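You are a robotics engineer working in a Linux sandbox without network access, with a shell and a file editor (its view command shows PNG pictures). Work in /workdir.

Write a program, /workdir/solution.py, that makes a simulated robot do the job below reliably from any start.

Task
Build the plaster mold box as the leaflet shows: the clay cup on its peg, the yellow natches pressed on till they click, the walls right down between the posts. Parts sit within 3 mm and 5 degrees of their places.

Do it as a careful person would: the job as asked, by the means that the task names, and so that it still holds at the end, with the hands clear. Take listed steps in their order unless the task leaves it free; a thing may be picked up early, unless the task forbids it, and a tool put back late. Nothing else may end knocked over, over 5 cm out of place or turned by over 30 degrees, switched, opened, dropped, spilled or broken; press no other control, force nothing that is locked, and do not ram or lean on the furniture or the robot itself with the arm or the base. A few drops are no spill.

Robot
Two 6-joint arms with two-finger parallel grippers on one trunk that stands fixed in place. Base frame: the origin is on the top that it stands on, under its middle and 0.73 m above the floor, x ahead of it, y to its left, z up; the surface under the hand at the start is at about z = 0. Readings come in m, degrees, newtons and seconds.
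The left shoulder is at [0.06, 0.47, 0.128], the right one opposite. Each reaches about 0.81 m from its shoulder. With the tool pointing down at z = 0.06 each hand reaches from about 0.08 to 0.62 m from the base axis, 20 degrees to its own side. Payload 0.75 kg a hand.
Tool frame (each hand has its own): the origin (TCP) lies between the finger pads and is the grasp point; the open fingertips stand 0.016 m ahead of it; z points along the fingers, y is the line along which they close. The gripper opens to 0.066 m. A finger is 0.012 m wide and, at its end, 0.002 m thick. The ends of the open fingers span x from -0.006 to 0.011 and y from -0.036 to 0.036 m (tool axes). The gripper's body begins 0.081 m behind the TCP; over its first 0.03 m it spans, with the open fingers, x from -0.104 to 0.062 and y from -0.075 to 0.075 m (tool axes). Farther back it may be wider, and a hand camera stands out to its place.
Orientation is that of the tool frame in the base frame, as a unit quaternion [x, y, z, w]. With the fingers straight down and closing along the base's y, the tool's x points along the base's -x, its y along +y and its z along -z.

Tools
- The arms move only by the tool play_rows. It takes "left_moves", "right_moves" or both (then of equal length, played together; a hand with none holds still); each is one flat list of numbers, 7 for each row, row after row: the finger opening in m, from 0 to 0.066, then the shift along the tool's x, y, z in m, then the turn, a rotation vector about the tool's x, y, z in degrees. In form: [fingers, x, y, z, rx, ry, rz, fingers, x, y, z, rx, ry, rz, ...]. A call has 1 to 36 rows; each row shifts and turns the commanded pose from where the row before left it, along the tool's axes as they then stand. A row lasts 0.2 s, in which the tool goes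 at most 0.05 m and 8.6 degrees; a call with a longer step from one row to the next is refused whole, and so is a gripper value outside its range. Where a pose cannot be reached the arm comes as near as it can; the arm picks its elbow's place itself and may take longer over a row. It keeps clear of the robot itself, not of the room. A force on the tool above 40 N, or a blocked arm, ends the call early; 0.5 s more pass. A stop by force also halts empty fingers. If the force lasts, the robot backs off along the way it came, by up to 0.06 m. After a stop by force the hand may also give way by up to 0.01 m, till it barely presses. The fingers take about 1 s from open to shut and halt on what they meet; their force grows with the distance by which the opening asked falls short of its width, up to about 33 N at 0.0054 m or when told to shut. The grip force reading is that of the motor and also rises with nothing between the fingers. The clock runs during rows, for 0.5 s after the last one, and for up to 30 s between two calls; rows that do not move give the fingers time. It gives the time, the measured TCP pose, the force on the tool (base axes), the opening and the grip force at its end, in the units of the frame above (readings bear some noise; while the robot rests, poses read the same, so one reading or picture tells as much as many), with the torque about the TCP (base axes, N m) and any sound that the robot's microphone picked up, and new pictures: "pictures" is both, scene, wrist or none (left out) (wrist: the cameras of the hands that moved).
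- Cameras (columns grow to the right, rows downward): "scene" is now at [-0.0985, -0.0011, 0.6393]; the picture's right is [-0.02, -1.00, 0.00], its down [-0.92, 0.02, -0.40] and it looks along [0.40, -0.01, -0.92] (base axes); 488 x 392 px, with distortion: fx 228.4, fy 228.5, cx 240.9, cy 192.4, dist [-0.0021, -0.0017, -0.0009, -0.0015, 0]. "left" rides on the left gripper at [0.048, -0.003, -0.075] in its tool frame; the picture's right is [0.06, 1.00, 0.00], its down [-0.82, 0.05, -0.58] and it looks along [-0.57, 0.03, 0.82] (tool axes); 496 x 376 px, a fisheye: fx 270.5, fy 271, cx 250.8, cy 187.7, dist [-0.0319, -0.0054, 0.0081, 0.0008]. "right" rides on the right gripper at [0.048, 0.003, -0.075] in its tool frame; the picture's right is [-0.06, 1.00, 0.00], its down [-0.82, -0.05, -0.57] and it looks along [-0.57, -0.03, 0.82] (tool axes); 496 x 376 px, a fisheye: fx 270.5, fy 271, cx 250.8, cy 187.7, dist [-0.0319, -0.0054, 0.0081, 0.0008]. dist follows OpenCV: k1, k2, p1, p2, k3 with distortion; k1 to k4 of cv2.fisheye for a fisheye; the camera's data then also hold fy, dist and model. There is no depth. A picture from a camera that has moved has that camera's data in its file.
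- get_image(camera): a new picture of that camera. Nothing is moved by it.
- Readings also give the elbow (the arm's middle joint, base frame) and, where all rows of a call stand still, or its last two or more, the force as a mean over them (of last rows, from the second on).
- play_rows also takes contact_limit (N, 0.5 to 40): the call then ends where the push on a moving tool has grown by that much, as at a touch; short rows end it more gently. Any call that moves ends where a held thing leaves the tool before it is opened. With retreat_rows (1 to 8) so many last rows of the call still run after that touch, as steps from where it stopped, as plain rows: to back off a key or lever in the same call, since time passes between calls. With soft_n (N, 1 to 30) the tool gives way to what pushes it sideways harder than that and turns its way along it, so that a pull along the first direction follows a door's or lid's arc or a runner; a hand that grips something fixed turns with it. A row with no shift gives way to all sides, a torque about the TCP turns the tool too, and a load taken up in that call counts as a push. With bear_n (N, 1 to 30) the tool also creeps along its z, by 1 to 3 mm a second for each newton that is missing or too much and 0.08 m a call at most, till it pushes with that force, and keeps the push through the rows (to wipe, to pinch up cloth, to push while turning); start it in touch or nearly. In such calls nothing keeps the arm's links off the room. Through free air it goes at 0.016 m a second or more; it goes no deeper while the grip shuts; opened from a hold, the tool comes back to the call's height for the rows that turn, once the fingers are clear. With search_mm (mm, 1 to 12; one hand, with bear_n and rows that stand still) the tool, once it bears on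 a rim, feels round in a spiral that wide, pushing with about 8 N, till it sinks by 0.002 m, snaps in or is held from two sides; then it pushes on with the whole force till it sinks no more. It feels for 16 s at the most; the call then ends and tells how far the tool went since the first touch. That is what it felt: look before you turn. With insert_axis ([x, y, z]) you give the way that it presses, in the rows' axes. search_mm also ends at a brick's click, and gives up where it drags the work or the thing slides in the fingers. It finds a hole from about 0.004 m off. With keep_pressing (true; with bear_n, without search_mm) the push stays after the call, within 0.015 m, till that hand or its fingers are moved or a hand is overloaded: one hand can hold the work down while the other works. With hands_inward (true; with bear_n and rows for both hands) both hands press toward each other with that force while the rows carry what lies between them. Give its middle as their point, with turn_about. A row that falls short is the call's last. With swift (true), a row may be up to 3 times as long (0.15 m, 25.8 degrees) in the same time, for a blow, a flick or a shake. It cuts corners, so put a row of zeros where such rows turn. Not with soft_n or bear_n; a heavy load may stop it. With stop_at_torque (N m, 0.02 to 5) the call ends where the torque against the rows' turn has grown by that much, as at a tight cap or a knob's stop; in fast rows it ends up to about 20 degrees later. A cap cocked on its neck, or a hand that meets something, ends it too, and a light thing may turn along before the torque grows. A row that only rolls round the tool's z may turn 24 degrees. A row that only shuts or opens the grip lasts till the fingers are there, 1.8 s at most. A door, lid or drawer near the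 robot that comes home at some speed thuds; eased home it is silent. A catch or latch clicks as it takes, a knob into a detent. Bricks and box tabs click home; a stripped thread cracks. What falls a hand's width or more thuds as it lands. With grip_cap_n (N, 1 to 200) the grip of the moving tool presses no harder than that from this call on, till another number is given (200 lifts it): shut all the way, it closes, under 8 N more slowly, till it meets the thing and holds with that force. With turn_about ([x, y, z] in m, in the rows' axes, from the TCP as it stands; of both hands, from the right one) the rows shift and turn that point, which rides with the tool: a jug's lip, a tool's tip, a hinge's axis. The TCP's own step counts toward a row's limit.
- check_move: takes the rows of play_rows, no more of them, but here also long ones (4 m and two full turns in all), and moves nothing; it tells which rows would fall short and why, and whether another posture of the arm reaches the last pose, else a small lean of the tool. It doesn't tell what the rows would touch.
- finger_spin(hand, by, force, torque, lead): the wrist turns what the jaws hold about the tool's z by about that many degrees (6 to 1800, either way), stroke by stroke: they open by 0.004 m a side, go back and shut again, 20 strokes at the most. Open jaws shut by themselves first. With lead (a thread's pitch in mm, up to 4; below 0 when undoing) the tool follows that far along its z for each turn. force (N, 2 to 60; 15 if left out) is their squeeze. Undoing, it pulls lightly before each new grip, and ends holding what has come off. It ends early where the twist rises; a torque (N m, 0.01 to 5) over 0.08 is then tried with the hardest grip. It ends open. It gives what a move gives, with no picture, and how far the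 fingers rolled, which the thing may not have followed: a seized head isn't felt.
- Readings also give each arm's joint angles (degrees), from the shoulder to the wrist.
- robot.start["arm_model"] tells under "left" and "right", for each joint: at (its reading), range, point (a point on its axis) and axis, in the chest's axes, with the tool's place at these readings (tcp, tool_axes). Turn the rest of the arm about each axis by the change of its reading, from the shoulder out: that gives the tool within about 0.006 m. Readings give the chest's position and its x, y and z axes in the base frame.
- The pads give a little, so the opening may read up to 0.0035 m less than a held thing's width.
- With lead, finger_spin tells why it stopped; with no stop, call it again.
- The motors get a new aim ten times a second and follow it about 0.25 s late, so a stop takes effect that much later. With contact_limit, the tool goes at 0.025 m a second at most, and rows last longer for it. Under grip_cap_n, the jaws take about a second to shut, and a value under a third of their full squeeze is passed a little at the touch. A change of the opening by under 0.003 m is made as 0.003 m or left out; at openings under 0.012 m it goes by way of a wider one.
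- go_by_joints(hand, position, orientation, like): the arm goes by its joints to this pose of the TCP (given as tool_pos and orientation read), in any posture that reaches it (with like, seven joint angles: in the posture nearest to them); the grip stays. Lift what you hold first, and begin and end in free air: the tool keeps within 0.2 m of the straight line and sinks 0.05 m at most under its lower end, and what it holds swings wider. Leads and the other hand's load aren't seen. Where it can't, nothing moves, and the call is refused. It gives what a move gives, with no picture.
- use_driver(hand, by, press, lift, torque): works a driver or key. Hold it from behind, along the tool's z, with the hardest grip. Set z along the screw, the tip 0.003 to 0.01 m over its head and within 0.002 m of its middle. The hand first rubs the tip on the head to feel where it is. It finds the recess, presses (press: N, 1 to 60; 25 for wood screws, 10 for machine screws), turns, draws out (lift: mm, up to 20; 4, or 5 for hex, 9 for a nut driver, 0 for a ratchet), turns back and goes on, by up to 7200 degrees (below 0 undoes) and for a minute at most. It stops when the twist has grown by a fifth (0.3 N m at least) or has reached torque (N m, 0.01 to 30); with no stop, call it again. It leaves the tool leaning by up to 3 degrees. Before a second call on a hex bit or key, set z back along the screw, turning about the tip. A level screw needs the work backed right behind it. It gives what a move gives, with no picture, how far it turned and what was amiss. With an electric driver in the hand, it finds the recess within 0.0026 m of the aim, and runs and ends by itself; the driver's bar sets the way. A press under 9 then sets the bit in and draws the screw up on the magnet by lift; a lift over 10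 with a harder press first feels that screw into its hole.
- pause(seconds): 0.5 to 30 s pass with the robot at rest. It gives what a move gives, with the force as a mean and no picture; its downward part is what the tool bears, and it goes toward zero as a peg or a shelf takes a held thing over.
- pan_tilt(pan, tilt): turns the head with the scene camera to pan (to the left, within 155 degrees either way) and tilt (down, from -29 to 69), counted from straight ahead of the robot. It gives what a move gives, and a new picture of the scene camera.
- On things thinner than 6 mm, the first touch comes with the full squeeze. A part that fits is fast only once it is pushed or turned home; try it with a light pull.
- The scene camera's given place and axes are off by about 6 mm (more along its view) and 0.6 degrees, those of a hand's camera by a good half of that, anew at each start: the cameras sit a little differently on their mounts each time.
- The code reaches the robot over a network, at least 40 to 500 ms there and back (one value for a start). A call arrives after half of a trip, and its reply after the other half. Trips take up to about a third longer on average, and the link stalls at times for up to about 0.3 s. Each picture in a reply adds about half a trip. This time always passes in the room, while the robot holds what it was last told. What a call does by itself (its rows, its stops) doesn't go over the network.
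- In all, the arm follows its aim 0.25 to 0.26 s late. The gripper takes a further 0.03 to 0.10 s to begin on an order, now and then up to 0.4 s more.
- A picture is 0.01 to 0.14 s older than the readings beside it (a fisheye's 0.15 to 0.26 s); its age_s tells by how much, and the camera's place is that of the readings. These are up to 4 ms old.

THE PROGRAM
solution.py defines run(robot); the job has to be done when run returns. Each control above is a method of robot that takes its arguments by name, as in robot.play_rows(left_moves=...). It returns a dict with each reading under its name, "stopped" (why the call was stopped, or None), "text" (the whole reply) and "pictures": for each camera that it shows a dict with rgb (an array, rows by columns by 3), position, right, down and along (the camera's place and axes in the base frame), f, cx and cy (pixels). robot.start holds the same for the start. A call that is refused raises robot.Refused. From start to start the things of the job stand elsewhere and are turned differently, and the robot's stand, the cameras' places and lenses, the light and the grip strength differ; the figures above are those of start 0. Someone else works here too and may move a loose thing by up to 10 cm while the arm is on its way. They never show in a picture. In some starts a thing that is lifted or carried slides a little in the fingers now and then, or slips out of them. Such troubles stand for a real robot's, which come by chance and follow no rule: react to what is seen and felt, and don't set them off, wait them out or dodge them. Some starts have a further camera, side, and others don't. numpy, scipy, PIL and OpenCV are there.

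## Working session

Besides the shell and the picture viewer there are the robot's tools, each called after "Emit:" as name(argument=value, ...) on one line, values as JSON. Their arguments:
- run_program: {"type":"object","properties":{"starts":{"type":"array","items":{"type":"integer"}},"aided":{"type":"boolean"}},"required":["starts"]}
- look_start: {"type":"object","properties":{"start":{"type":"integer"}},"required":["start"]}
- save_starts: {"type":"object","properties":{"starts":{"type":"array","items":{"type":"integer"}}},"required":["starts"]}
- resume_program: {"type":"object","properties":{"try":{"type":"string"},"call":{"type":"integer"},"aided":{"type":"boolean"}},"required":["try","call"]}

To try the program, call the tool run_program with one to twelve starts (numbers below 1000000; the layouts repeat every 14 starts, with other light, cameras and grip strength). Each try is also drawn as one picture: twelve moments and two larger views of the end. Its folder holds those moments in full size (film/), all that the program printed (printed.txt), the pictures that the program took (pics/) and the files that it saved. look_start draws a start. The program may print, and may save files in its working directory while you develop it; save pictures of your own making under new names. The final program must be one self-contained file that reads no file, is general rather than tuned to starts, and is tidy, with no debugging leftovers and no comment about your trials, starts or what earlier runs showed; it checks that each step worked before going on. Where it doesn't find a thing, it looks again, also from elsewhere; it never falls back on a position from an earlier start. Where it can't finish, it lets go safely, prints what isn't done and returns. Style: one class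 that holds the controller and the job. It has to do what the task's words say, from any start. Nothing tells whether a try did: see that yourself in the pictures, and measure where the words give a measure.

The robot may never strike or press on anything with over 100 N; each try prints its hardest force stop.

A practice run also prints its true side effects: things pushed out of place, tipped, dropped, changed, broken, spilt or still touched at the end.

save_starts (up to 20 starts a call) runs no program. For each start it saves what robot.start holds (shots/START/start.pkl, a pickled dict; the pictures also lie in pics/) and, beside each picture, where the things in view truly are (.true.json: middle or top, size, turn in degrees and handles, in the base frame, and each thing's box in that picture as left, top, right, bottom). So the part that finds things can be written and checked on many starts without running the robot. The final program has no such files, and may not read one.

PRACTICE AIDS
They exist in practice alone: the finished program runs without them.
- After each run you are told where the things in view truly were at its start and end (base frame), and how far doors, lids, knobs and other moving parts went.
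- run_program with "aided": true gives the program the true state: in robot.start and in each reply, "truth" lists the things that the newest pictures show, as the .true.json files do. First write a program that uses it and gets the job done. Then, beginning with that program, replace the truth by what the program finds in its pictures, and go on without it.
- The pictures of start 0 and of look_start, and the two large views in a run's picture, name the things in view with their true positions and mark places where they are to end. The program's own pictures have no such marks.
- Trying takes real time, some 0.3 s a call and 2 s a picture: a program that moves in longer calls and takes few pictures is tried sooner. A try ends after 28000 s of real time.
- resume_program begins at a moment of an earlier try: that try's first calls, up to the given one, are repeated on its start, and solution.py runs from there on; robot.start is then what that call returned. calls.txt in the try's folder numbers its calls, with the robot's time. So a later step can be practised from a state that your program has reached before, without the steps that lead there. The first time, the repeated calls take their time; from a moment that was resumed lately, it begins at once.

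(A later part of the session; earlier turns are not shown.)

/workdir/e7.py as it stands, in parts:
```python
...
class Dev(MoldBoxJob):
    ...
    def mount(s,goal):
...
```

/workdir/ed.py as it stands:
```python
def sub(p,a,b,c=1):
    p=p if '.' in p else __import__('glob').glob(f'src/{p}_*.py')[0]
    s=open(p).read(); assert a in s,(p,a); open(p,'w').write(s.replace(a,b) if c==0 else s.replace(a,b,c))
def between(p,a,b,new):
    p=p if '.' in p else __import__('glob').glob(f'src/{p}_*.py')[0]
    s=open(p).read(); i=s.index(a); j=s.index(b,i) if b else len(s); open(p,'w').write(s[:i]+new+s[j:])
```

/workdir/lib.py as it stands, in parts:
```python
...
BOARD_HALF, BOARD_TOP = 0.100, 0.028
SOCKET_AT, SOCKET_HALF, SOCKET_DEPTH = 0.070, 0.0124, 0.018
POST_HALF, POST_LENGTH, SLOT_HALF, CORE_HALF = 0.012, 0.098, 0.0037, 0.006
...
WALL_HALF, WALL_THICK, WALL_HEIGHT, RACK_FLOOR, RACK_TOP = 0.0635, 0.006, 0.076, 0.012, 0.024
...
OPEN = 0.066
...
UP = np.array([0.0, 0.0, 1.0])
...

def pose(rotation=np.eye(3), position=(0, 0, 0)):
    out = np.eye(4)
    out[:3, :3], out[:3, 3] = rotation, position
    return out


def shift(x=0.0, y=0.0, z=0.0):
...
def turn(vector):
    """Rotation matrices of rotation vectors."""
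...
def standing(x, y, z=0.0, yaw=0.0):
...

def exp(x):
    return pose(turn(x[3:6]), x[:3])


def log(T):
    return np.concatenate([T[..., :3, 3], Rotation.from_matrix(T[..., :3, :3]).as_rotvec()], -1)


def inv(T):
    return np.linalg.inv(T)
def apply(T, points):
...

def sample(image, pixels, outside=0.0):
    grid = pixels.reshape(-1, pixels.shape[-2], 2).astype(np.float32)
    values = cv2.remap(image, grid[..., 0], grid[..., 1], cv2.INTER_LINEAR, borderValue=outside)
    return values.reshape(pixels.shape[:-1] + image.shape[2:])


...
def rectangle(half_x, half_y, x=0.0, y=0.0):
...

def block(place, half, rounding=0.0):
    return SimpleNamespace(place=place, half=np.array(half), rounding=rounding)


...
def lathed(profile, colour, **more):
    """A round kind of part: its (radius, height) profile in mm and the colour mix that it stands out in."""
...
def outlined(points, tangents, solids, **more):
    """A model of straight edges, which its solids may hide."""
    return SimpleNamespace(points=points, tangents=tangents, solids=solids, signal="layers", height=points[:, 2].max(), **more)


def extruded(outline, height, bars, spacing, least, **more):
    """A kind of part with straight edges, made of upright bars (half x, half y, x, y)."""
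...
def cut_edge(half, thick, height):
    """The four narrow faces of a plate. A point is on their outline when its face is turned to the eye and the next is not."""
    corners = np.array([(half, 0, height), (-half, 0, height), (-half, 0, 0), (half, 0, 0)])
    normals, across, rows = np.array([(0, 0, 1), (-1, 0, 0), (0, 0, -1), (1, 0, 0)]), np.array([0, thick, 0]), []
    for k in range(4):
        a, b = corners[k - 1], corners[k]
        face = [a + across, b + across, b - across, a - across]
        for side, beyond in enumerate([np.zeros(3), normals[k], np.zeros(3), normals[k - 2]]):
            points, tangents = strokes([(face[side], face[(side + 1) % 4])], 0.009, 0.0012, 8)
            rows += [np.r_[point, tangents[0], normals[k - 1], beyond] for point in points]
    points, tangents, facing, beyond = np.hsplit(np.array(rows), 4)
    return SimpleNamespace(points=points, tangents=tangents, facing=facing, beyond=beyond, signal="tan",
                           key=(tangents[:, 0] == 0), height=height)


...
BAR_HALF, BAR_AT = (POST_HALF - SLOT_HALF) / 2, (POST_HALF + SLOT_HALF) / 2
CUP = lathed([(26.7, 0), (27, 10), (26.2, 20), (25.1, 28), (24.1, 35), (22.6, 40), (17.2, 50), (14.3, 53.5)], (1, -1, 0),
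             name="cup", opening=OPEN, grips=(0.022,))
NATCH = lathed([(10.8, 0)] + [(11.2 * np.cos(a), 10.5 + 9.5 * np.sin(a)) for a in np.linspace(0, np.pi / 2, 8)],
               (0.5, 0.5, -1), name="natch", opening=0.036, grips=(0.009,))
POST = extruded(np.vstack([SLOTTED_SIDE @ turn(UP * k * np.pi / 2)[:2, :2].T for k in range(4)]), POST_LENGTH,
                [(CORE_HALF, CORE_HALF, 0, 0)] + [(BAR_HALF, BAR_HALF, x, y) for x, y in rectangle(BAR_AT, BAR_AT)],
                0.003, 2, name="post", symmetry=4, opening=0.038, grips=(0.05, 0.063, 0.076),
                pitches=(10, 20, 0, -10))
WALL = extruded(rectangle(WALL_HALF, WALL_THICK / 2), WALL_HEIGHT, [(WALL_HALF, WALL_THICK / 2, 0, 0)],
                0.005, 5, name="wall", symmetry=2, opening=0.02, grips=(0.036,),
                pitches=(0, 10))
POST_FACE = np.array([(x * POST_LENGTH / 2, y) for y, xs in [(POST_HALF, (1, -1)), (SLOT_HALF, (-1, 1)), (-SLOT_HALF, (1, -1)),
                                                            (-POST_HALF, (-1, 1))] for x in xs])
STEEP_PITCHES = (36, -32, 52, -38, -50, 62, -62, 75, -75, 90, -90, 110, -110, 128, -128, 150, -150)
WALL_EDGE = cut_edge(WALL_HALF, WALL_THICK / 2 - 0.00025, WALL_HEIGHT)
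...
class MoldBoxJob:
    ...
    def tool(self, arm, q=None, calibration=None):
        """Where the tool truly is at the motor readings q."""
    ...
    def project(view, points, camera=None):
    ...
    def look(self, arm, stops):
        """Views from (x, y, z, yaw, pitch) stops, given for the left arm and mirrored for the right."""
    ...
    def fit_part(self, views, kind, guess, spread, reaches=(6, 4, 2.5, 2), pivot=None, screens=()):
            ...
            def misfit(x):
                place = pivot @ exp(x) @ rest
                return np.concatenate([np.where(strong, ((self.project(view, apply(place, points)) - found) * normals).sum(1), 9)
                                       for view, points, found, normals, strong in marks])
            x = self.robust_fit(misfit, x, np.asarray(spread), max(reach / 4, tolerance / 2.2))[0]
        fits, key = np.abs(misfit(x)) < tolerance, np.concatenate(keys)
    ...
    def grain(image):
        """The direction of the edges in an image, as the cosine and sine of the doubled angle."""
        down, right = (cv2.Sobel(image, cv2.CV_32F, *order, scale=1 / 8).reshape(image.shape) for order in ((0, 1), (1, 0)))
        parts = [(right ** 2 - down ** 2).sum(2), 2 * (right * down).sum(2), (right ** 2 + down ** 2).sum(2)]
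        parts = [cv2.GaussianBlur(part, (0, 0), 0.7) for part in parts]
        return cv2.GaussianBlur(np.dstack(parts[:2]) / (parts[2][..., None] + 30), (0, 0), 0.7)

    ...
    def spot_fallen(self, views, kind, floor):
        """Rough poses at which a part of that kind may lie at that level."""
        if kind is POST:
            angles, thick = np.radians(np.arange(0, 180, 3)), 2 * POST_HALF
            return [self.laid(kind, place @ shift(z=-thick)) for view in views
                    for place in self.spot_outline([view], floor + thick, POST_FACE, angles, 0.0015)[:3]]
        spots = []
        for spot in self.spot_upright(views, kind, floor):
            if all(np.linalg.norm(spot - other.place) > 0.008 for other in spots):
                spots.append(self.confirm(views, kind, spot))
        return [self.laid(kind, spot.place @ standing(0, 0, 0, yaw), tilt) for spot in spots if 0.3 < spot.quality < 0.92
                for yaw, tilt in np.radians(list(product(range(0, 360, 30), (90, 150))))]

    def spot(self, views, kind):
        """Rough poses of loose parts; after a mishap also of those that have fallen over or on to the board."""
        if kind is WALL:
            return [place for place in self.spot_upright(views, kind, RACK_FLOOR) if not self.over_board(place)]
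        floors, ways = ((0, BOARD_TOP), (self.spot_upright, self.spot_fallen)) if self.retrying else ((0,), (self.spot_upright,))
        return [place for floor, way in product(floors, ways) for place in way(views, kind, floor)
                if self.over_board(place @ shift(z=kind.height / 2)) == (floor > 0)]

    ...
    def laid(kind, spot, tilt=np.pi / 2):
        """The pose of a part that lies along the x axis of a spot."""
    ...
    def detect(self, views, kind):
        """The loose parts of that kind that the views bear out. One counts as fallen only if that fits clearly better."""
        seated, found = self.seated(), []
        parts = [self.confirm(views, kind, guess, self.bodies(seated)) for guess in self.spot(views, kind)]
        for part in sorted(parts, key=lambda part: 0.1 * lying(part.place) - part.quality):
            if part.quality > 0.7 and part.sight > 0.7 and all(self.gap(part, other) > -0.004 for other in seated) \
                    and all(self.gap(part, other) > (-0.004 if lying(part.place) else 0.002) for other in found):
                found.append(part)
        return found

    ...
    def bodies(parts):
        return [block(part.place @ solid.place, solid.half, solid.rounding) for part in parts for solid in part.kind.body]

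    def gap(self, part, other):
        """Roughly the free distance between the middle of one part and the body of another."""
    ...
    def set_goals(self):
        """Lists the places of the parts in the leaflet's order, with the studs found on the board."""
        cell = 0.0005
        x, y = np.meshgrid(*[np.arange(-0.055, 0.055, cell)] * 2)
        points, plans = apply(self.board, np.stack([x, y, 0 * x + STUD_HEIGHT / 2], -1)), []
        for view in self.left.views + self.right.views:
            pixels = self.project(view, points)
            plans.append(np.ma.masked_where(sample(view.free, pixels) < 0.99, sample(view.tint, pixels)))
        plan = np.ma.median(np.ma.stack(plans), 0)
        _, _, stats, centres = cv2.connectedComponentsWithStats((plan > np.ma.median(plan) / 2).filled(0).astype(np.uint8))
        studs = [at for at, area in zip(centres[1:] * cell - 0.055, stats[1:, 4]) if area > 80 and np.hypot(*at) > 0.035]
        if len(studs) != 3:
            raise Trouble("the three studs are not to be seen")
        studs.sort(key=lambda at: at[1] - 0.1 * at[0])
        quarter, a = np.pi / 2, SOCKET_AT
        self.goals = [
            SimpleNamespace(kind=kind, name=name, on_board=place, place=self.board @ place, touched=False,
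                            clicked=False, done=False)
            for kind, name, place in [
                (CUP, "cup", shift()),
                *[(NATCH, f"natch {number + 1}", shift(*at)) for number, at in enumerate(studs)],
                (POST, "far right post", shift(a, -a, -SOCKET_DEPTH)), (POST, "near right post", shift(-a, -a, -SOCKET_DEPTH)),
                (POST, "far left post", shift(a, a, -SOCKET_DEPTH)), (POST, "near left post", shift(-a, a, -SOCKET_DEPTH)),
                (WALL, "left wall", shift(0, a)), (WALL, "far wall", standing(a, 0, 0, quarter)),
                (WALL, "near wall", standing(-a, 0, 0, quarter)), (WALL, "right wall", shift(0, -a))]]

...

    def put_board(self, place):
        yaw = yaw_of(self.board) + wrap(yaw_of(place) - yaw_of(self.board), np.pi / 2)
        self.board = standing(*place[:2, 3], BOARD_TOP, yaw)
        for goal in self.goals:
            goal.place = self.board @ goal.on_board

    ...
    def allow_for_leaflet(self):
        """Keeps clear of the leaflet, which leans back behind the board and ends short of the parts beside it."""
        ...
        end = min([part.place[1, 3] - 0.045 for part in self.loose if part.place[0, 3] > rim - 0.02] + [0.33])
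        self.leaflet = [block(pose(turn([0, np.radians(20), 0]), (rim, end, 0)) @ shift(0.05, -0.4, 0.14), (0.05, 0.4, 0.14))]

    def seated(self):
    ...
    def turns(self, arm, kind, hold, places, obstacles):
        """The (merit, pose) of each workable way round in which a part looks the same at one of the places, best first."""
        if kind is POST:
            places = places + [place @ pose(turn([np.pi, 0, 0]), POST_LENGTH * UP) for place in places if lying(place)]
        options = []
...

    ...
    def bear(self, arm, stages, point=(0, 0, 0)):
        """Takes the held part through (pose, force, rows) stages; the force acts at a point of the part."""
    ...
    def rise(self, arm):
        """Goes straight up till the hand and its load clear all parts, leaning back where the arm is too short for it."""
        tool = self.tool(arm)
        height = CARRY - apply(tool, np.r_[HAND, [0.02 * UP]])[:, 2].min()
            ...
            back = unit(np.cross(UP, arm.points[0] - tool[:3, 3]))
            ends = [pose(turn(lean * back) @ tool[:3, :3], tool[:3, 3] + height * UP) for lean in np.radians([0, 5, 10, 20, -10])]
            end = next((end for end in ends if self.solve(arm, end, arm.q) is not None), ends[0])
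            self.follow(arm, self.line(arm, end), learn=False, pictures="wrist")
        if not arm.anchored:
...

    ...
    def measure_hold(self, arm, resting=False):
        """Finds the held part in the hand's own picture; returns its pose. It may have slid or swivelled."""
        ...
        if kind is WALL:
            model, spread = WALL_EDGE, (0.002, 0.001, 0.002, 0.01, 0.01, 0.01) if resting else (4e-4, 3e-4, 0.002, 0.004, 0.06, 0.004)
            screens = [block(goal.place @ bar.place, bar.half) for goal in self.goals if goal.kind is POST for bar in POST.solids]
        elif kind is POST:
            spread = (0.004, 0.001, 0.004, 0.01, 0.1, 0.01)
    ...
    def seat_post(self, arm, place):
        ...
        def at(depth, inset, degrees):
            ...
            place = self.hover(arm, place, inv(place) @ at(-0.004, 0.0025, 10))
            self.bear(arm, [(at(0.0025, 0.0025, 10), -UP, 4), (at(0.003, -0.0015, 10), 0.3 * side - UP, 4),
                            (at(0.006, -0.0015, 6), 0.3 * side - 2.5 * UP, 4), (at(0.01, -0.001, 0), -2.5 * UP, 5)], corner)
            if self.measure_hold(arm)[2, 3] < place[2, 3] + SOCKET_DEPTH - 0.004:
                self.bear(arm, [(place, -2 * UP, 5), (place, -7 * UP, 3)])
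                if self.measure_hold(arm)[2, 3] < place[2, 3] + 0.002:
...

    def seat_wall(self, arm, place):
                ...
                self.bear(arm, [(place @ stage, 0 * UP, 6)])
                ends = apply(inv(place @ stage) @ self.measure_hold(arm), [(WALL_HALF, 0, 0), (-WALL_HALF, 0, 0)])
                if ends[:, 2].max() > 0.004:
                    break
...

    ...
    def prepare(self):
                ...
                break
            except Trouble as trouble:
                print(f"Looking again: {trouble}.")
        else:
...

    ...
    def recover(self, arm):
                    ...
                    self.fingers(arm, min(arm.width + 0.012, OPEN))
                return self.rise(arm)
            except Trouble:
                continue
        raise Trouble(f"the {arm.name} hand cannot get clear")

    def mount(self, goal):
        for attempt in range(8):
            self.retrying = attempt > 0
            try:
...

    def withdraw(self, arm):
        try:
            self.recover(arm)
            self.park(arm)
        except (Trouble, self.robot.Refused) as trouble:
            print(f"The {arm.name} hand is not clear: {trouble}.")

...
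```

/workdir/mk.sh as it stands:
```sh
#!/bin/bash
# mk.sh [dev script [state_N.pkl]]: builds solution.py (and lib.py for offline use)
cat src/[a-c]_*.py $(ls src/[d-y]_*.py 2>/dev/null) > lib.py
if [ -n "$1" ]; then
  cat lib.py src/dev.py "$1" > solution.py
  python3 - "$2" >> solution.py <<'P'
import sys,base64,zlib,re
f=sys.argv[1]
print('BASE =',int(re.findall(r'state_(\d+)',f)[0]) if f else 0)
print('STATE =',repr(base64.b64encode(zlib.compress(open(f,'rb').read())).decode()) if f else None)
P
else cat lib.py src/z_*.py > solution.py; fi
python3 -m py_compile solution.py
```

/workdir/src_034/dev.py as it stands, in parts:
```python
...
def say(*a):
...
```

View /workdir/start0/pics/000_scene.png

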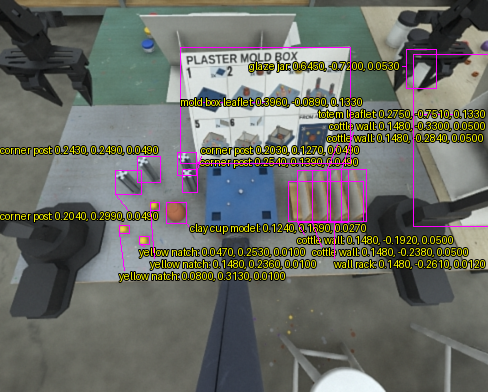

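```bash
cd /workdir && cp -r src src_035 && cat > t58.py <<'EOF'
from ed import *
# ---- a_head
sub('a','''def pose(rotation=np.eye(3), position=(0, 0, 0)):
    out''','''def pose(rotation=np.eye(3), position=(0, 0, 0)):
    """A rigid transform as a 4 x 4 matrix."""
    out''')
sub('a','''def exp(x):
''','''def exp(x):
    """The transform of a shift and a rotation vector; `log` is its reverse."""
''')
sub('a','''def sample(image, pixels, outside=0.0):
    grid = pixels.reshape(-1, pixels.shape[-2], 2).astype(np.float32)
    values = cv2.remap(image, grid[..., 0], grid[..., 1], cv2.INTER_LINEAR, borderValue=outside)
    return values.reshape(pixels.shape[:-1] + image.shape[2:])
''','''def sample(image, pixels):
    """The image's values at a grid of pixels; zero outside of it."""
    if not pixels.size:
        return np.zeros(pixels.shape[:-1] + image.shape[2:], np.float32)
    grid = pixels.reshape(-1, pixels.shape[-2], 2).astype(np.float32)
    values = cv2.remap(image, grid[..., 0], grid[..., 1], cv2.INTER_LINEAR)
    return values.reshape(pixels.shape[:-1] + image.shape[2:])
''')
sub('a','''def block(place, half, rounding=0.0):
''','''def block(place, half, rounding=0.0):
    """A solid box about a pose, whose upright edges may be rounded."""
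''')
sub('a','''    return SimpleNamespace(points=points, tangents=tangents, solids=solids, signal="layers", height=points[:, 2].max(), **more)
''','''    return SimpleNamespace(points=points, tangents=tangents, solids=solids, signal="layers",
                           height=points[:, 2].max(), **more)
''')
sub('a','''    """The four narrow faces of a plate. A point is on their outline when its face is turned to the eye and the next is not."""
''','''    """The four narrow faces of a plate.

    A point is on their outline when its own face is turned to the eye and the face beyond is not."""
''')
between('a','CUP = lathed(','NATCH = lathed','''CUP = lathed([(26.7, 0), (27, 10), (26.2, 20), (25.1, 28), (24.1, 35), (22.6, 40), (17.2, 50), (14.3, 53.5)],
             (1, -1, 0), name="cup", opening=OPEN, grips=(0.022,))
''')
between('a','WALL = extruded(','STEEP_PITCHES','''WALL = extruded(rectangle(WALL_HALF, WALL_THICK / 2), WALL_HEIGHT, [(WALL_HALF, WALL_THICK / 2, 0, 0)],
                0.005, 5, name="wall", symmetry=2, opening=0.02, grips=(0.036, 0.05), pitches=(0, 10, -10))
POST_FACE = np.array([(x * POST_LENGTH / 2, y) for y, xs in [
    (POST_HALF, (1, -1)), (SLOT_HALF, (-1, 1)), (-SLOT_HALF, (1, -1)), (-POST_HALF, (-1, 1))] for x in xs])
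''')
# ---- d_parts
sub('d','''                return np.concatenate([np.where(strong, ((self.project(view, apply(place, points)) - found) * normals).sum(1), 9)
                                       for view, points, found, normals, strong in marks])
''','''                return np.concatenate([
                    np.where(strong, ((self.project(view, apply(place, points)) - found) * normals).sum(1), 9)
                    for view, points, found, normals, strong in marks])
''')
sub('d','''        down, right = (cv2.Sobel(image, cv2.CV_32F, *order, scale=1 / 8).reshape(image.shape) for order in ((0, 1), (1, 0)))
''','''        down, right = (cv2.Sobel(image, cv2.CV_32F, *order, scale=1 / 8).reshape(image.shape)
                       for order in ((0, 1), (1, 0)))
''')
sub('d','''        return [self.laid(kind, spot.place @ standing(0, 0, 0, yaw), tilt) for spot in spots if 0.3 < spot.quality < 0.92
''','''        return [self.laid(kind, spot.place @ standing(0, 0, 0, yaw), tilt)
                for spot in spots if 0.3 < spot.quality < 0.92
''')
sub('d','''        floors, ways = ((0, BOARD_TOP), (self.spot_upright, self.spot_fallen)) if self.retrying else ((0,), (self.spot_upright,))
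''','''        floors = (0, BOARD_TOP) if self.retrying else (0,)
        ways = (self.spot_upright, self.spot_fallen) if self.retrying else (self.spot_upright,)
''')
sub('d','''        """The loose parts of that kind that the views bear out. One counts as fallen only if that fits clearly better."""
''','''        """The loose parts of that kind that the views bear out; as fallen only where that fits clearly better."""
''')
sub('d','''        return [block(part.place @ solid.place, solid.half, solid.rounding) for part in parts for solid in part.kind.body]
''','''        return [block(part.place @ solid.place, solid.half, solid.rounding)
                for part in parts for solid in part.kind.body]
''')
# ---- e_plan
sub('e','''        _, _, stats, centres = cv2.connectedComponentsWithStats((plan > np.ma.median(plan) / 2).filled(0).astype(np.uint8))
        studs = [at for at, area in zip(centres[1:] * cell - 0.055, stats[1:, 4]) if area > 80 and np.hypot(*at) > 0.035]
''','''        not_blue = (plan > np.ma.median(plan) / 2).filled(0).astype(np.uint8)
        _, _, stats, centres = cv2.connectedComponentsWithStats(not_blue)
        spots = zip(centres[1:] * cell - 0.055, stats[1:, 4])
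        studs = [at for at, area in spots if area > 80 and np.hypot(*at) > 0.035]
''')
sub('e','''                (POST, "far right post", shift(a, -a, -SOCKET_DEPTH)), (POST, "near right post", shift(-a, -a, -SOCKET_DEPTH)),
                (POST, "far left post", shift(a, a, -SOCKET_DEPTH)), (POST, "near left post", shift(-a, a, -SOCKET_DEPTH)),
''','''                (POST, "far right post", shift(a, -a, deep)), (POST, "near right post", shift(-a, -a, deep)),
                (POST, "far left post", shift(a, a, deep)), (POST, "near left post", shift(-a, a, deep)),
''')
sub('e','quarter, a = np.pi / 2, SOCKET_AT','quarter, a, deep = np.pi / 2, SOCKET_AT, -SOCKET_DEPTH')
sub('e','''        self.leaflet = [block(pose(turn([0, np.radians(20), 0]), (rim, end, 0)) @ shift(0.05, -0.4, 0.14), (0.05, 0.4, 0.14))]
''','''        foot = pose(turn([0, np.radians(20), 0]), (rim, end, 0))
        self.leaflet = [block(foot @ shift(0.05, -0.4, 0.14), (0.05, 0.4, 0.14))]
''')
sub('e','''        """The (merit, pose) of each workable way round in which a part looks the same at one of the places, best first."""
''','''        """The (merit, pose) of each workable way round for a part at one of the places, best first."""
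''')
sub('e','''    def put_board(self, place):
''','''    def put_board(self, place):
        """Takes note of where the board has been seen; the goals go with it."""
''')
# ---- f_job
sub('f','''        """Goes straight up till the hand and its load clear all parts, leaning back where the arm is too short for it."""
''','''        """Goes straight up till the hand and its load clear all parts, leaning where the arm is too short for it."""
''')
sub('f','''            ends = [pose(turn(lean * back) @ tool[:3, :3], tool[:3, 3] + height * UP) for lean in np.radians([0, 5, 10, 20, -10])]
''','''            ends = [pose(turn(lean * back) @ tool[:3, :3], tool[:3, 3] + height * UP)
                    for lean in np.radians([0, 5, 10, 20, -10])]
''')
sub('f','''            model, spread = WALL_EDGE, (0.002, 0.001, 0.002, 0.01, 0.01, 0.01) if resting else (4e-4, 3e-4, 0.002, 0.004, 0.06, 0.004)
            screens = [block(goal.place @ bar.place, bar.half) for goal in self.goals if goal.kind is POST for bar in POST.solids]
''','''            model = WALL_EDGE
            spread = (0.002, 0.001, 0.002, 0.01, 0.01, 0.01) if resting else (4e-4, 3e-4, 0.002, 0.004, 0.06, 0.004)
            screens = [block(goal.place @ bar.place, bar.half)
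                       for goal in self.goals if goal.kind is POST for bar in POST.solids]
''')
sub('f','''                ends = apply(inv(place @ stage) @ self.measure_hold(arm), [(WALL_HALF, 0, 0), (-WALL_HALF, 0, 0)])
''','''                ends = apply(inv(place @ stage) @ self.measure_hold(arm), [(WALL_HALF, 0, 0), (-WALL_HALF, 0, 0)])
''')
EOF
PYTHONPATH=. python3 t58.py; awk 'length>120 {print FILENAME":"FNR": "$0}' src/[a-f]_*.py; grep -n "sample(.*outside\|outside" src/*.py
```

```text
src/f_job.py:190:                             (at(0.006, -0.0015, 6), 0.3 * side - 2.5 * UP, 4), (at(0.01, -0.001, 0), -2.5 * UP, 5)], corner)
src/f_job.py:396:         views = self.look(arm, [(x, y + 0.03, 0.21, -90, 0), (x, y + 0.07, 0.21, -60, -10), (x, y + 0.1, 0.21, -115, 0)])
src/a_head.py:100:    """The image's values at a grid of pixels; zero outside of it."""
```

```bash
cd /workdir && cat > t59.py <<'EOF'
from ed import *
between('f','            self.bear(arm, [(at(0.0025, 0.0025, 10), -UP, 4)','            if self.measure_hold(arm)[2, 3] < place[2, 3] + SOCKET_DEPTH','''            self.bear(arm, [(at(0.0025, 0.0025, 10), -UP, 4), (at(0.003, -0.0015, 10), 0.3 * side - UP, 4),
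                            (at(0.006, -0.0015, 6), 0.3 * side - 2.5 * UP, 4), (at(0.01, -0.001, 0), -2.5 * UP, 5)],
                      corner)
''')
sub('f','''        views = self.look(arm, [(x, y + 0.03, 0.21, -90, 0), (x, y + 0.07, 0.21, -60, -10), (x, y + 0.1, 0.21, -115, 0)])
''','''        views = self.look(arm, [(x, y + 0.03, 0.21, -90, 0), (x, y + 0.07, 0.21, -60, -10),
                                (x, y + 0.1, 0.21, -115, 0)])
''')
sub('f','''                return self.rise(arm)
            except Trouble:
''','''                return self.rise(arm)
            except (Trouble, self.robot.Refused):
''')
sub('f','''    def mount(self, goal):
''','''    def mount(self, goal):
        """Puts one part in its place, starting afresh after each mishap."""
''')
sub('f','''            except Trouble as trouble:
                print(f"Another attempt''','''            except (Trouble, self.robot.Refused) as trouble:
                print(f"Another attempt''')
sub('f','''    def withdraw(self, arm):
''','''    def withdraw(self, arm):
        """Empties the hand and takes it away from the work."""
''')
EOF
PYTHONPATH=. python3 t59.py; awk 'length>120 {print FILENAME":"FNR": "$0}' src/[a-f]_*.py
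cp e7.py e14.py; cat >> e14.py <<'EOF'
_choose=Dev.choose
COUNT=[0]
def choose(s,arm,parts,places,pitches):
    if parts and parts[0].kind is WALL:
        WALL.grips=(0.05,); COUNT[0]+=1
        p=(0,10,-10)[(COUNT[0]+int(abs(s.board[0,3])*1e6))%3]
        c=_choose(s,arm,parts,places,(p,))
        if c: return c
        say('forced pitch',p,'not possible')
    return _choose(s,arm,parts,places,pitches)
Dev.choose=choose
EOF
./mk.sh e14.py
```

```text
(no output)
```

Emit:
run_program(starts=[71,73,75,82,84,86], aided=true)

```text
start 71: the program ran to its end; ended at 1010 s after 355 calls; force stops 0; side effects: none; picture: runs/038_start71/film.png
truly, at the start (base frame, m): clay cup model middle [0.022, 0.157, 0.027], turned -123.0 degrees; corner post middle [0.166, 0.209, 0.049], turned -115.0 degrees; corner post middle [0.246, 0.132, 0.049], turned -102.0 degrees; corner post middle [0.17, 0.257, 0.049], turned -79.0 degrees; corner post middle [0.317, 0.283, 0.049], turned -105.0 degrees; cottle wall middle [0.146, -0.193, 0.05], turned 2.0 degrees; cottle wall middle [0.147, -0.239, 0.05], turned 2.0 degrees; cottle wall middle [0.149, -0.285, 0.05], turned 2.0 degrees; cottle wall middle [0.151, -0.331, 0.05], turned 2.0 degrees; yellow natch middle [0.137, 0.147, 0.01], turned 116.0 degrees; yellow natch middle [0.16, 0.34, 0.01], turned 102.0 degrees; totem leaflet middle [0.275, -0.751, 0.133], turned 0.0 degrees; mold box leaflet middle [0.41, -0.146, 0.133], turned -97.0 degrees; wall rack middle [0.148, -0.262, 0.012], turned -88.0 degrees; glaze jar middle [0.645, -0.72, 0.053], turned 14.0 degrees
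truly, at the end (base frame, m): clay cup model middle [0.174, -0.017, 0.055], turned -122.0 degrees; corner post middle [0.244, 0.053, 0.059], turned -90.0 degrees; corner post middle [0.104, -0.087, 0.059], turned -90.0 degrees; corner post middle [0.244, -0.087, 0.059], turned -90.0 degrees; corner post middle [0.104, 0.053, 0.059], turned -90.0 degrees; cottle wall middle [0.104, -0.017, 0.066], turned 90.0 degrees; cottle wall middle [0.243, -0.018, 0.066], turned 90.0 degrees; cottle wall middle [0.174, 0.053, 0.066], turned 0.0 degrees; cottle wall middle [0.173, -0.086, 0.066], turned 180.0 degrees; yellow natch middle [0.138, 0.019, 0.038], turned 10.0 degrees; wall rack middle [0.148, -0.262, 0.012], turned -88.0 degrees; mold box leaflet middle [0.41, -0.146, 0.133], turned -97.0 degrees; mold board middle [0.174, -0.017, 0.02], turned -90.0 degrees; totem leaflet middle [0.275, -0.751, 0.133], turned 0.0 degrees
Another attempt at the natch 1: the natch is no longer where it was.
Another attempt at the right wall: the right wall does not sit right.
The mold box is built.

start 73: the program ran to its end; ended at 1017 s after 380 calls; force stops 0; side effects: none; picture: runs/038_start73/film.png
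truly, at the start (base frame, m): clay cup model middle [0.006, 0.148, 0.027], turned -65.0 degrees; corner post middle [0.254, 0.15, 0.049], turned -59.0 degrees; corner post middle [0.201, 0.142, 0.049], turned -55.0 degrees; corner post middle [0.247, 0.33, 0.049], turned -91.0 degrees; corner post middle [0.33, 0.337, 0.049], turned -84.0 degrees; cottle wall middle [0.089, -0.189, 0.05], turned 10.0 degrees; cottle wall middle [0.097, -0.235, 0.05], turned 10.0 degrees; cottle wall middle [0.105, -0.28, 0.05], turned 10.0 degrees; cottle wall middle [0.113, -0.325, 0.05], turned 10.0 degrees; yellow natch middle [0.027, 0.213, 0.01], turned 81.0 degrees; yellow natch middle [0.044, 0.298, 0.01], turned 59.0 degrees; yellow natch middle [0.194, 0.426, 0.01], turned 103.0 degrees; mold box leaflet middle [0.417, 0.013, 0.133], turned -94.0 degrees; mold board middle [0.174, -0.017, 0.02], turned -90.0 degrees; wall rack middle [0.101, -0.257, 0.012], turned -80.0 degrees; kit box leaflet middle [0.648, 0.033, 0.133], turned 90.0 degrees
truly, at the end (base frame, m): clay cup model middle [0.174, -0.016, 0.055], turned -5.0 degrees; corner post middle [0.244, 0.053, 0.059], turned -89.0 degrees; corner post middle [0.104, -0.087, 0.059], turned -179.0 degrees; corner post middle [0.244, -0.087, 0.059], turned -180.0 degrees; corner post middle [0.104, 0.053, 0.059], turned 180.0 degrees; cottle wall middle [0.104, -0.017, 0.066], turned 90.0 degrees; cottle wall middle [0.244, -0.018, 0.066], turned 90.0 degrees; cottle wall middle [0.173, 0.053, 0.066], turned -1.0 degrees; cottle wall middle [0.173, -0.087, 0.066], turned 179.0 degrees; yellow natch middle [0.21, -0.053, 0.038], turned 145.0 degrees; wall rack middle [0.101, -0.257, 0.012], turned -80.0 degrees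; mold board middle [0.174, -0.017, 0.02], turned -90.0 degrees; mold box leaflet middle [0.417, 0.013, 0.133], turned -94.0 degrees; totem leaflet middle [0.275, -0.751, 0.133], turned 0.0 degrees
Another attempt at the left wall: the left wall does not sit right.
The mold box is built.

start 75: the program ran to its end; ended at 810 s after 343 calls; force stops 0; side effects: none; picture: runs/038_start75/film.png
truly, at the start (base frame, m): clay cup model middle [0.042, 0.198, 0.027], turned -104.0 degrees; corner post middle [0.133, 0.134, 0.049], turned -120.0 degrees; corner post middle [0.184, 0.188, 0.049], turned -102.0 degrees; corner post middle [0.292, 0.205, 0.049], turned -52.0 degrees; corner post middle [0.35, 0.37, 0.049], turned -70.0 degrees; cottle wall middle [0.083, -0.185, 0.05], turned -15.0 degrees; cottle wall middle [0.071, -0.23, 0.05], turned -15.0 degrees; cottle wall middle [0.059, -0.274, 0.05], turned -15.0 degrees; cottle wall middle [0.047, -0.319, 0.05], turned -15.0 degrees; yellow natch middle [0.012, 0.261, 0.01], turned 65.0 degrees; yellow natch middle [-0.014, 0.334, 0.01], turned 107.0 degrees; yellow natch middle [0.202, 0.367, 0.01], turned 62.0 degrees; totem leaflet middle [0.275, -0.751, 0.133], turned 0.0 degrees; glaze jar middle [0.645, -0.72, 0.053], turned 14.0 degrees; mold box leaflet middle [0.397, -0.05, 0.133], turned -91.0 degrees; wall rack middle [0.065, -0.252, 0.012], turned -105.0 degrees
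truly, at the end (base frame, m): clay cup model middle [0.174, -0.016, 0.055], turned -74.0 degrees; corner post middle [0.244, 0.053, 0.059], turned -90.0 degrees; corner post middle [0.244, -0.087, 0.059], turned -91.0 degrees; corner post middle [0.104, 0.053, 0.059], turned -180.0 degrees; corner post middle [0.104, -0.087, 0.059], turned -179.0 degrees; cottle wall middle [0.174, 0.054, 0.066], turned 0.0 degrees; cottle wall middle [0.104, -0.017, 0.066], turned -90.0 degrees; cottle wall middle [0.243, -0.017, 0.066], turned -90.0 degrees; cottle wall middle [0.173, -0.086, 0.066], turned 0.0 degrees; yellow natch middle [0.21, -0.053, 0.038], turned 121.0 degrees; yellow natch middle [0.21, 0.019, 0.038], turned -89.0 degrees; yellow natch middle [0.138, 0.019, 0.038], turned -118.0 degrees; wall rack middle [0.065, -0.252, 0.012], turned -105.0 degrees; mold box leaflet middle [0.397, -0.05, 0.133], turned -91.0 degrees; mold board middle [0.174, -0.017, 0.02], turned -90.0 degrees; totem leaflet middle [0.275, -0.751, 0.133], turned 0.0 degrees
The mold box is built.

start 82: the program ran to its end; ended at 1016 s after 393 calls; force stops 0; side effects: none; picture: runs/038_start82/film.png
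truly, at the start (base frame, m): clay cup model middle [0.13, 0.201, 0.027], turned -102.0 degrees; corner post middle [0.25, 0.209, 0.049], turned -114.0 degrees; corner post middle [0.241, 0.26, 0.049], turned -114.0 degrees; corner post middle [0.213, 0.348, 0.049], turned -96.0 degrees; corner post middle [0.32, 0.43, 0.049], turned -68.0 degrees; cottle wall middle [0.192, -0.214, 0.05], turned -37.0 degrees; cottle wall middle [0.165, -0.251, 0.05], turned -37.0 degrees; cottle wall middle [0.137, -0.287, 0.05], turned -37.0 degrees; cottle wall middle [0.109, -0.324, 0.05], turned -37.0 degrees; yellow natch middle [0.021, 0.199, 0.01], turned 93.0 degrees; yellow natch middle [0.154, 0.345, 0.01], turned 102.0 degrees; yellow natch middle [-0.02, 0.334, 0.01], turned 123.0 degrees; totem leaflet middle [0.275, -0.701, 0.133], turned 0.0 degrees; glaze jar middle [0.645, -0.67, 0.053], turned 14.0 degrees; wall rack middle [0.151, -0.269, 0.012], turned -127.0 degrees; mold box leaflet middle [0.411, 0.106, 0.133], turned -90.0 degrees
truly, at the end (base frame, m): clay cup model middle [0.173, 0.034, 0.055], turned -91.0 degrees; corner post middle [0.104, 0.103, 0.059], turned -90.0 degrees; corner post middle [0.244, 0.103, 0.059], turned -90.0 degrees; corner post middle [0.103, -0.037, 0.059], turned 0.0 degrees; corner post middle [0.244, -0.037, 0.059], turned 180.0 degrees; cottle wall middle [0.104, 0.033, 0.066], turned 90.0 degrees; cottle wall middle [0.244, 0.034, 0.066], turned -90.0 degrees; cottle wall middle [0.173, 0.103, 0.066], turned 0.0 degrees; cottle wall middle [0.173, -0.037, 0.066], turned 0.0 degrees; yellow natch middle [0.21, -0.003, 0.038], turned -161.0 degrees; wall rack middle [0.15, -0.269, 0.012], turned -127.0 degrees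; mold box leaflet middle [0.411, 0.106, 0.133], turned -90.0 degrees; totem leaflet middle [0.275, -0.701, 0.133], turned 0.0 degrees; mold board middle [0.174, 0.033, 0.02], turned -90.0 degrees
Another attempt at the cup: the cup is no longer where it was.
Another attempt at the left wall: the far wall does not sit right.
Another attempt at the left wall: the left wall does not sit right.
The mold box is built.

start 84: the program ran to its end; ended at 860 s after 357 calls; force stops 0; side effects: none; picture: runs/038_start84/film.png
truly, at the start (base frame, m): clay cup model middle [0.124, 0.169, 0.027], turned -74.0 degrees; corner post middle [0.254, 0.139, 0.049], turned -51.0 degrees; corner post middle [0.203, 0.127, 0.049], turned -87.0 degrees; corner post middle [0.243, 0.249, 0.049], turned -60.0 degrees; corner post middle [0.204, 0.299, 0.049], turned -111.0 degrees; cottle wall middle [0.148, -0.192, 0.05], turned 0.0 degrees; cottle wall middle [0.148, -0.238, 0.05], turned 0.0 degrees; cottle wall middle [0.148, -0.284, 0.05], turned 0.0 degrees; cottle wall middle [0.148, -0.33, 0.05], turned 0.0 degrees; yellow natch middle [0.047, 0.253, 0.01], turned 85.0 degrees; yellow natch middle [0.148, 0.236, 0.01], turned 90.0 degrees; yellow natch middle [0.08, 0.313, 0.01], turned 88.0 degrees; totem leaflet middle [0.275, -0.751, 0.133], turned 0.0 degrees; wall rack middle [0.148, -0.261, 0.012], turned -90.0 degrees; glaze jar middle [0.645, -0.72, 0.053], turned 14.0 degrees; mold box leaflet middle [0.396, -0.089, 0.133], turned -88.0 degrees
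truly, at the end (base frame, m): clay cup model middle [0.174, -0.016, 0.055], turned -74.0 degrees; corner post middle [0.104, 0.054, 0.059], turned -90.0 degrees; corner post middle [0.244, 0.053, 0.059], turned -179.0 degrees; corner post middle [0.104, -0.087, 0.059], turned -90.0 degrees; corner post middle [0.244, -0.087, 0.059], turned 179.0 degrees; cottle wall middle [0.104, -0.016, 0.066], turned 90.0 degrees; cottle wall middle [0.244, -0.016, 0.066], turned 90.0 degrees; cottle wall middle [0.174, 0.053, 0.066], turned 0.0 degrees; cottle wall middle [0.174, -0.087, 0.066], turned 180.0 degrees; yellow natch middle [0.21, -0.053, 0.038], turned 129.0 degrees; yellow natch middle [0.138, 0.019, 0.038], turned -30.0 degrees; yellow natch middle [0.21, 0.019, 0.038], turned -151.0 degrees; wall rack middle [0.148, -0.261, 0.012], turned -90.0 degrees; mold box leaflet middle [0.396, -0.089, 0.133], turned -88.0 degrees; mold board middle [0.174, -0.017, 0.02], turned -90.0 degrees; totem leaflet middle [0.275, -0.751, 0.133], turned 0.0 degrees
Another attempt at the near wall: the near wall does not sit right.
The mold box is built.

start 86: the program ran to its end; ended at 851 s after 345 calls; force stops 0; side effects: none; picture: runs/038_start86/film.png
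truly, at the start (base frame, m): clay cup model middle [0.056, 0.183, 0.027], turned -79.0 degrees; corner post middle [0.219, 0.119, 0.049], turned -69.0 degrees; corner post middle [0.265, 0.149, 0.049], turned -76.0 degrees; corner post middle [0.268, 0.269, 0.049], turned -88.0 degrees; corner post middle [0.21, 0.362, 0.049], turned -97.0 degrees; cottle wall middle [0.194, -0.18, 0.05], turned 1.0 degrees; cottle wall middle [0.195, -0.226, 0.05], turned 1.0 degrees; cottle wall middle [0.195, -0.272, 0.05], turned 1.0 degrees; cottle wall middle [0.196, -0.318, 0.05], turned 1.0 degrees; yellow natch middle [0.205, 0.218, 0.01], turned 111.0 degrees; yellow natch middle [0.019, 0.339, 0.01], turned 124.0 degrees; yellow natch middle [0.133, 0.258, 0.01], turned 105.0 degrees; totem leaflet middle [0.275, -0.751, 0.133], turned 0.0 degrees; wall rack middle [0.195, -0.249, 0.012], turned -89.0 degrees; glaze jar middle [0.645, -0.72, 0.053], turned 14.0 degrees; mold box leaflet middle [0.408, -0.083, 0.133], turned -91.0 degrees
truly, at the end (base frame, m): clay cup model middle [0.174, -0.018, 0.055], turned -64.0 degrees; corner post middle [0.104, -0.087, 0.059], turned -180.0 degrees; corner post middle [0.244, 0.053, 0.059], turned 0.0 degrees; corner post middle [0.104, 0.053, 0.059], turned 180.0 degrees; corner post middle [0.244, -0.087, 0.059], turned 179.0 degrees; cottle wall middle [0.173, -0.087, 0.066], turned 0.0 degrees; cottle wall middle [0.104, -0.018, 0.066], turned 90.0 degrees; cottle wall middle [0.244, -0.017, 0.066], turned 90.0 degrees; cottle wall middle [0.174, 0.052, 0.066], turned 0.0 degrees; yellow natch middle [0.21, 0.019, 0.038], turned -117.0 degrees; yellow natch middle [0.138, 0.019, 0.038], turned 19.0 degrees; yellow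 natch middle [0.21, -0.053, 0.038], turned 135.0 degrees; wall rack middle [0.195, -0.249, 0.012], turned -89.0 degrees; mold box leaflet middle [0.408, -0.083, 0.133], turned -91.0 degrees; mold board middle [0.174, -0.017, 0.02], turned -90.0 degrees; totem leaflet middle [0.275, -0.751, 0.133], turned 0.0 degrees
The mold box is built.
```

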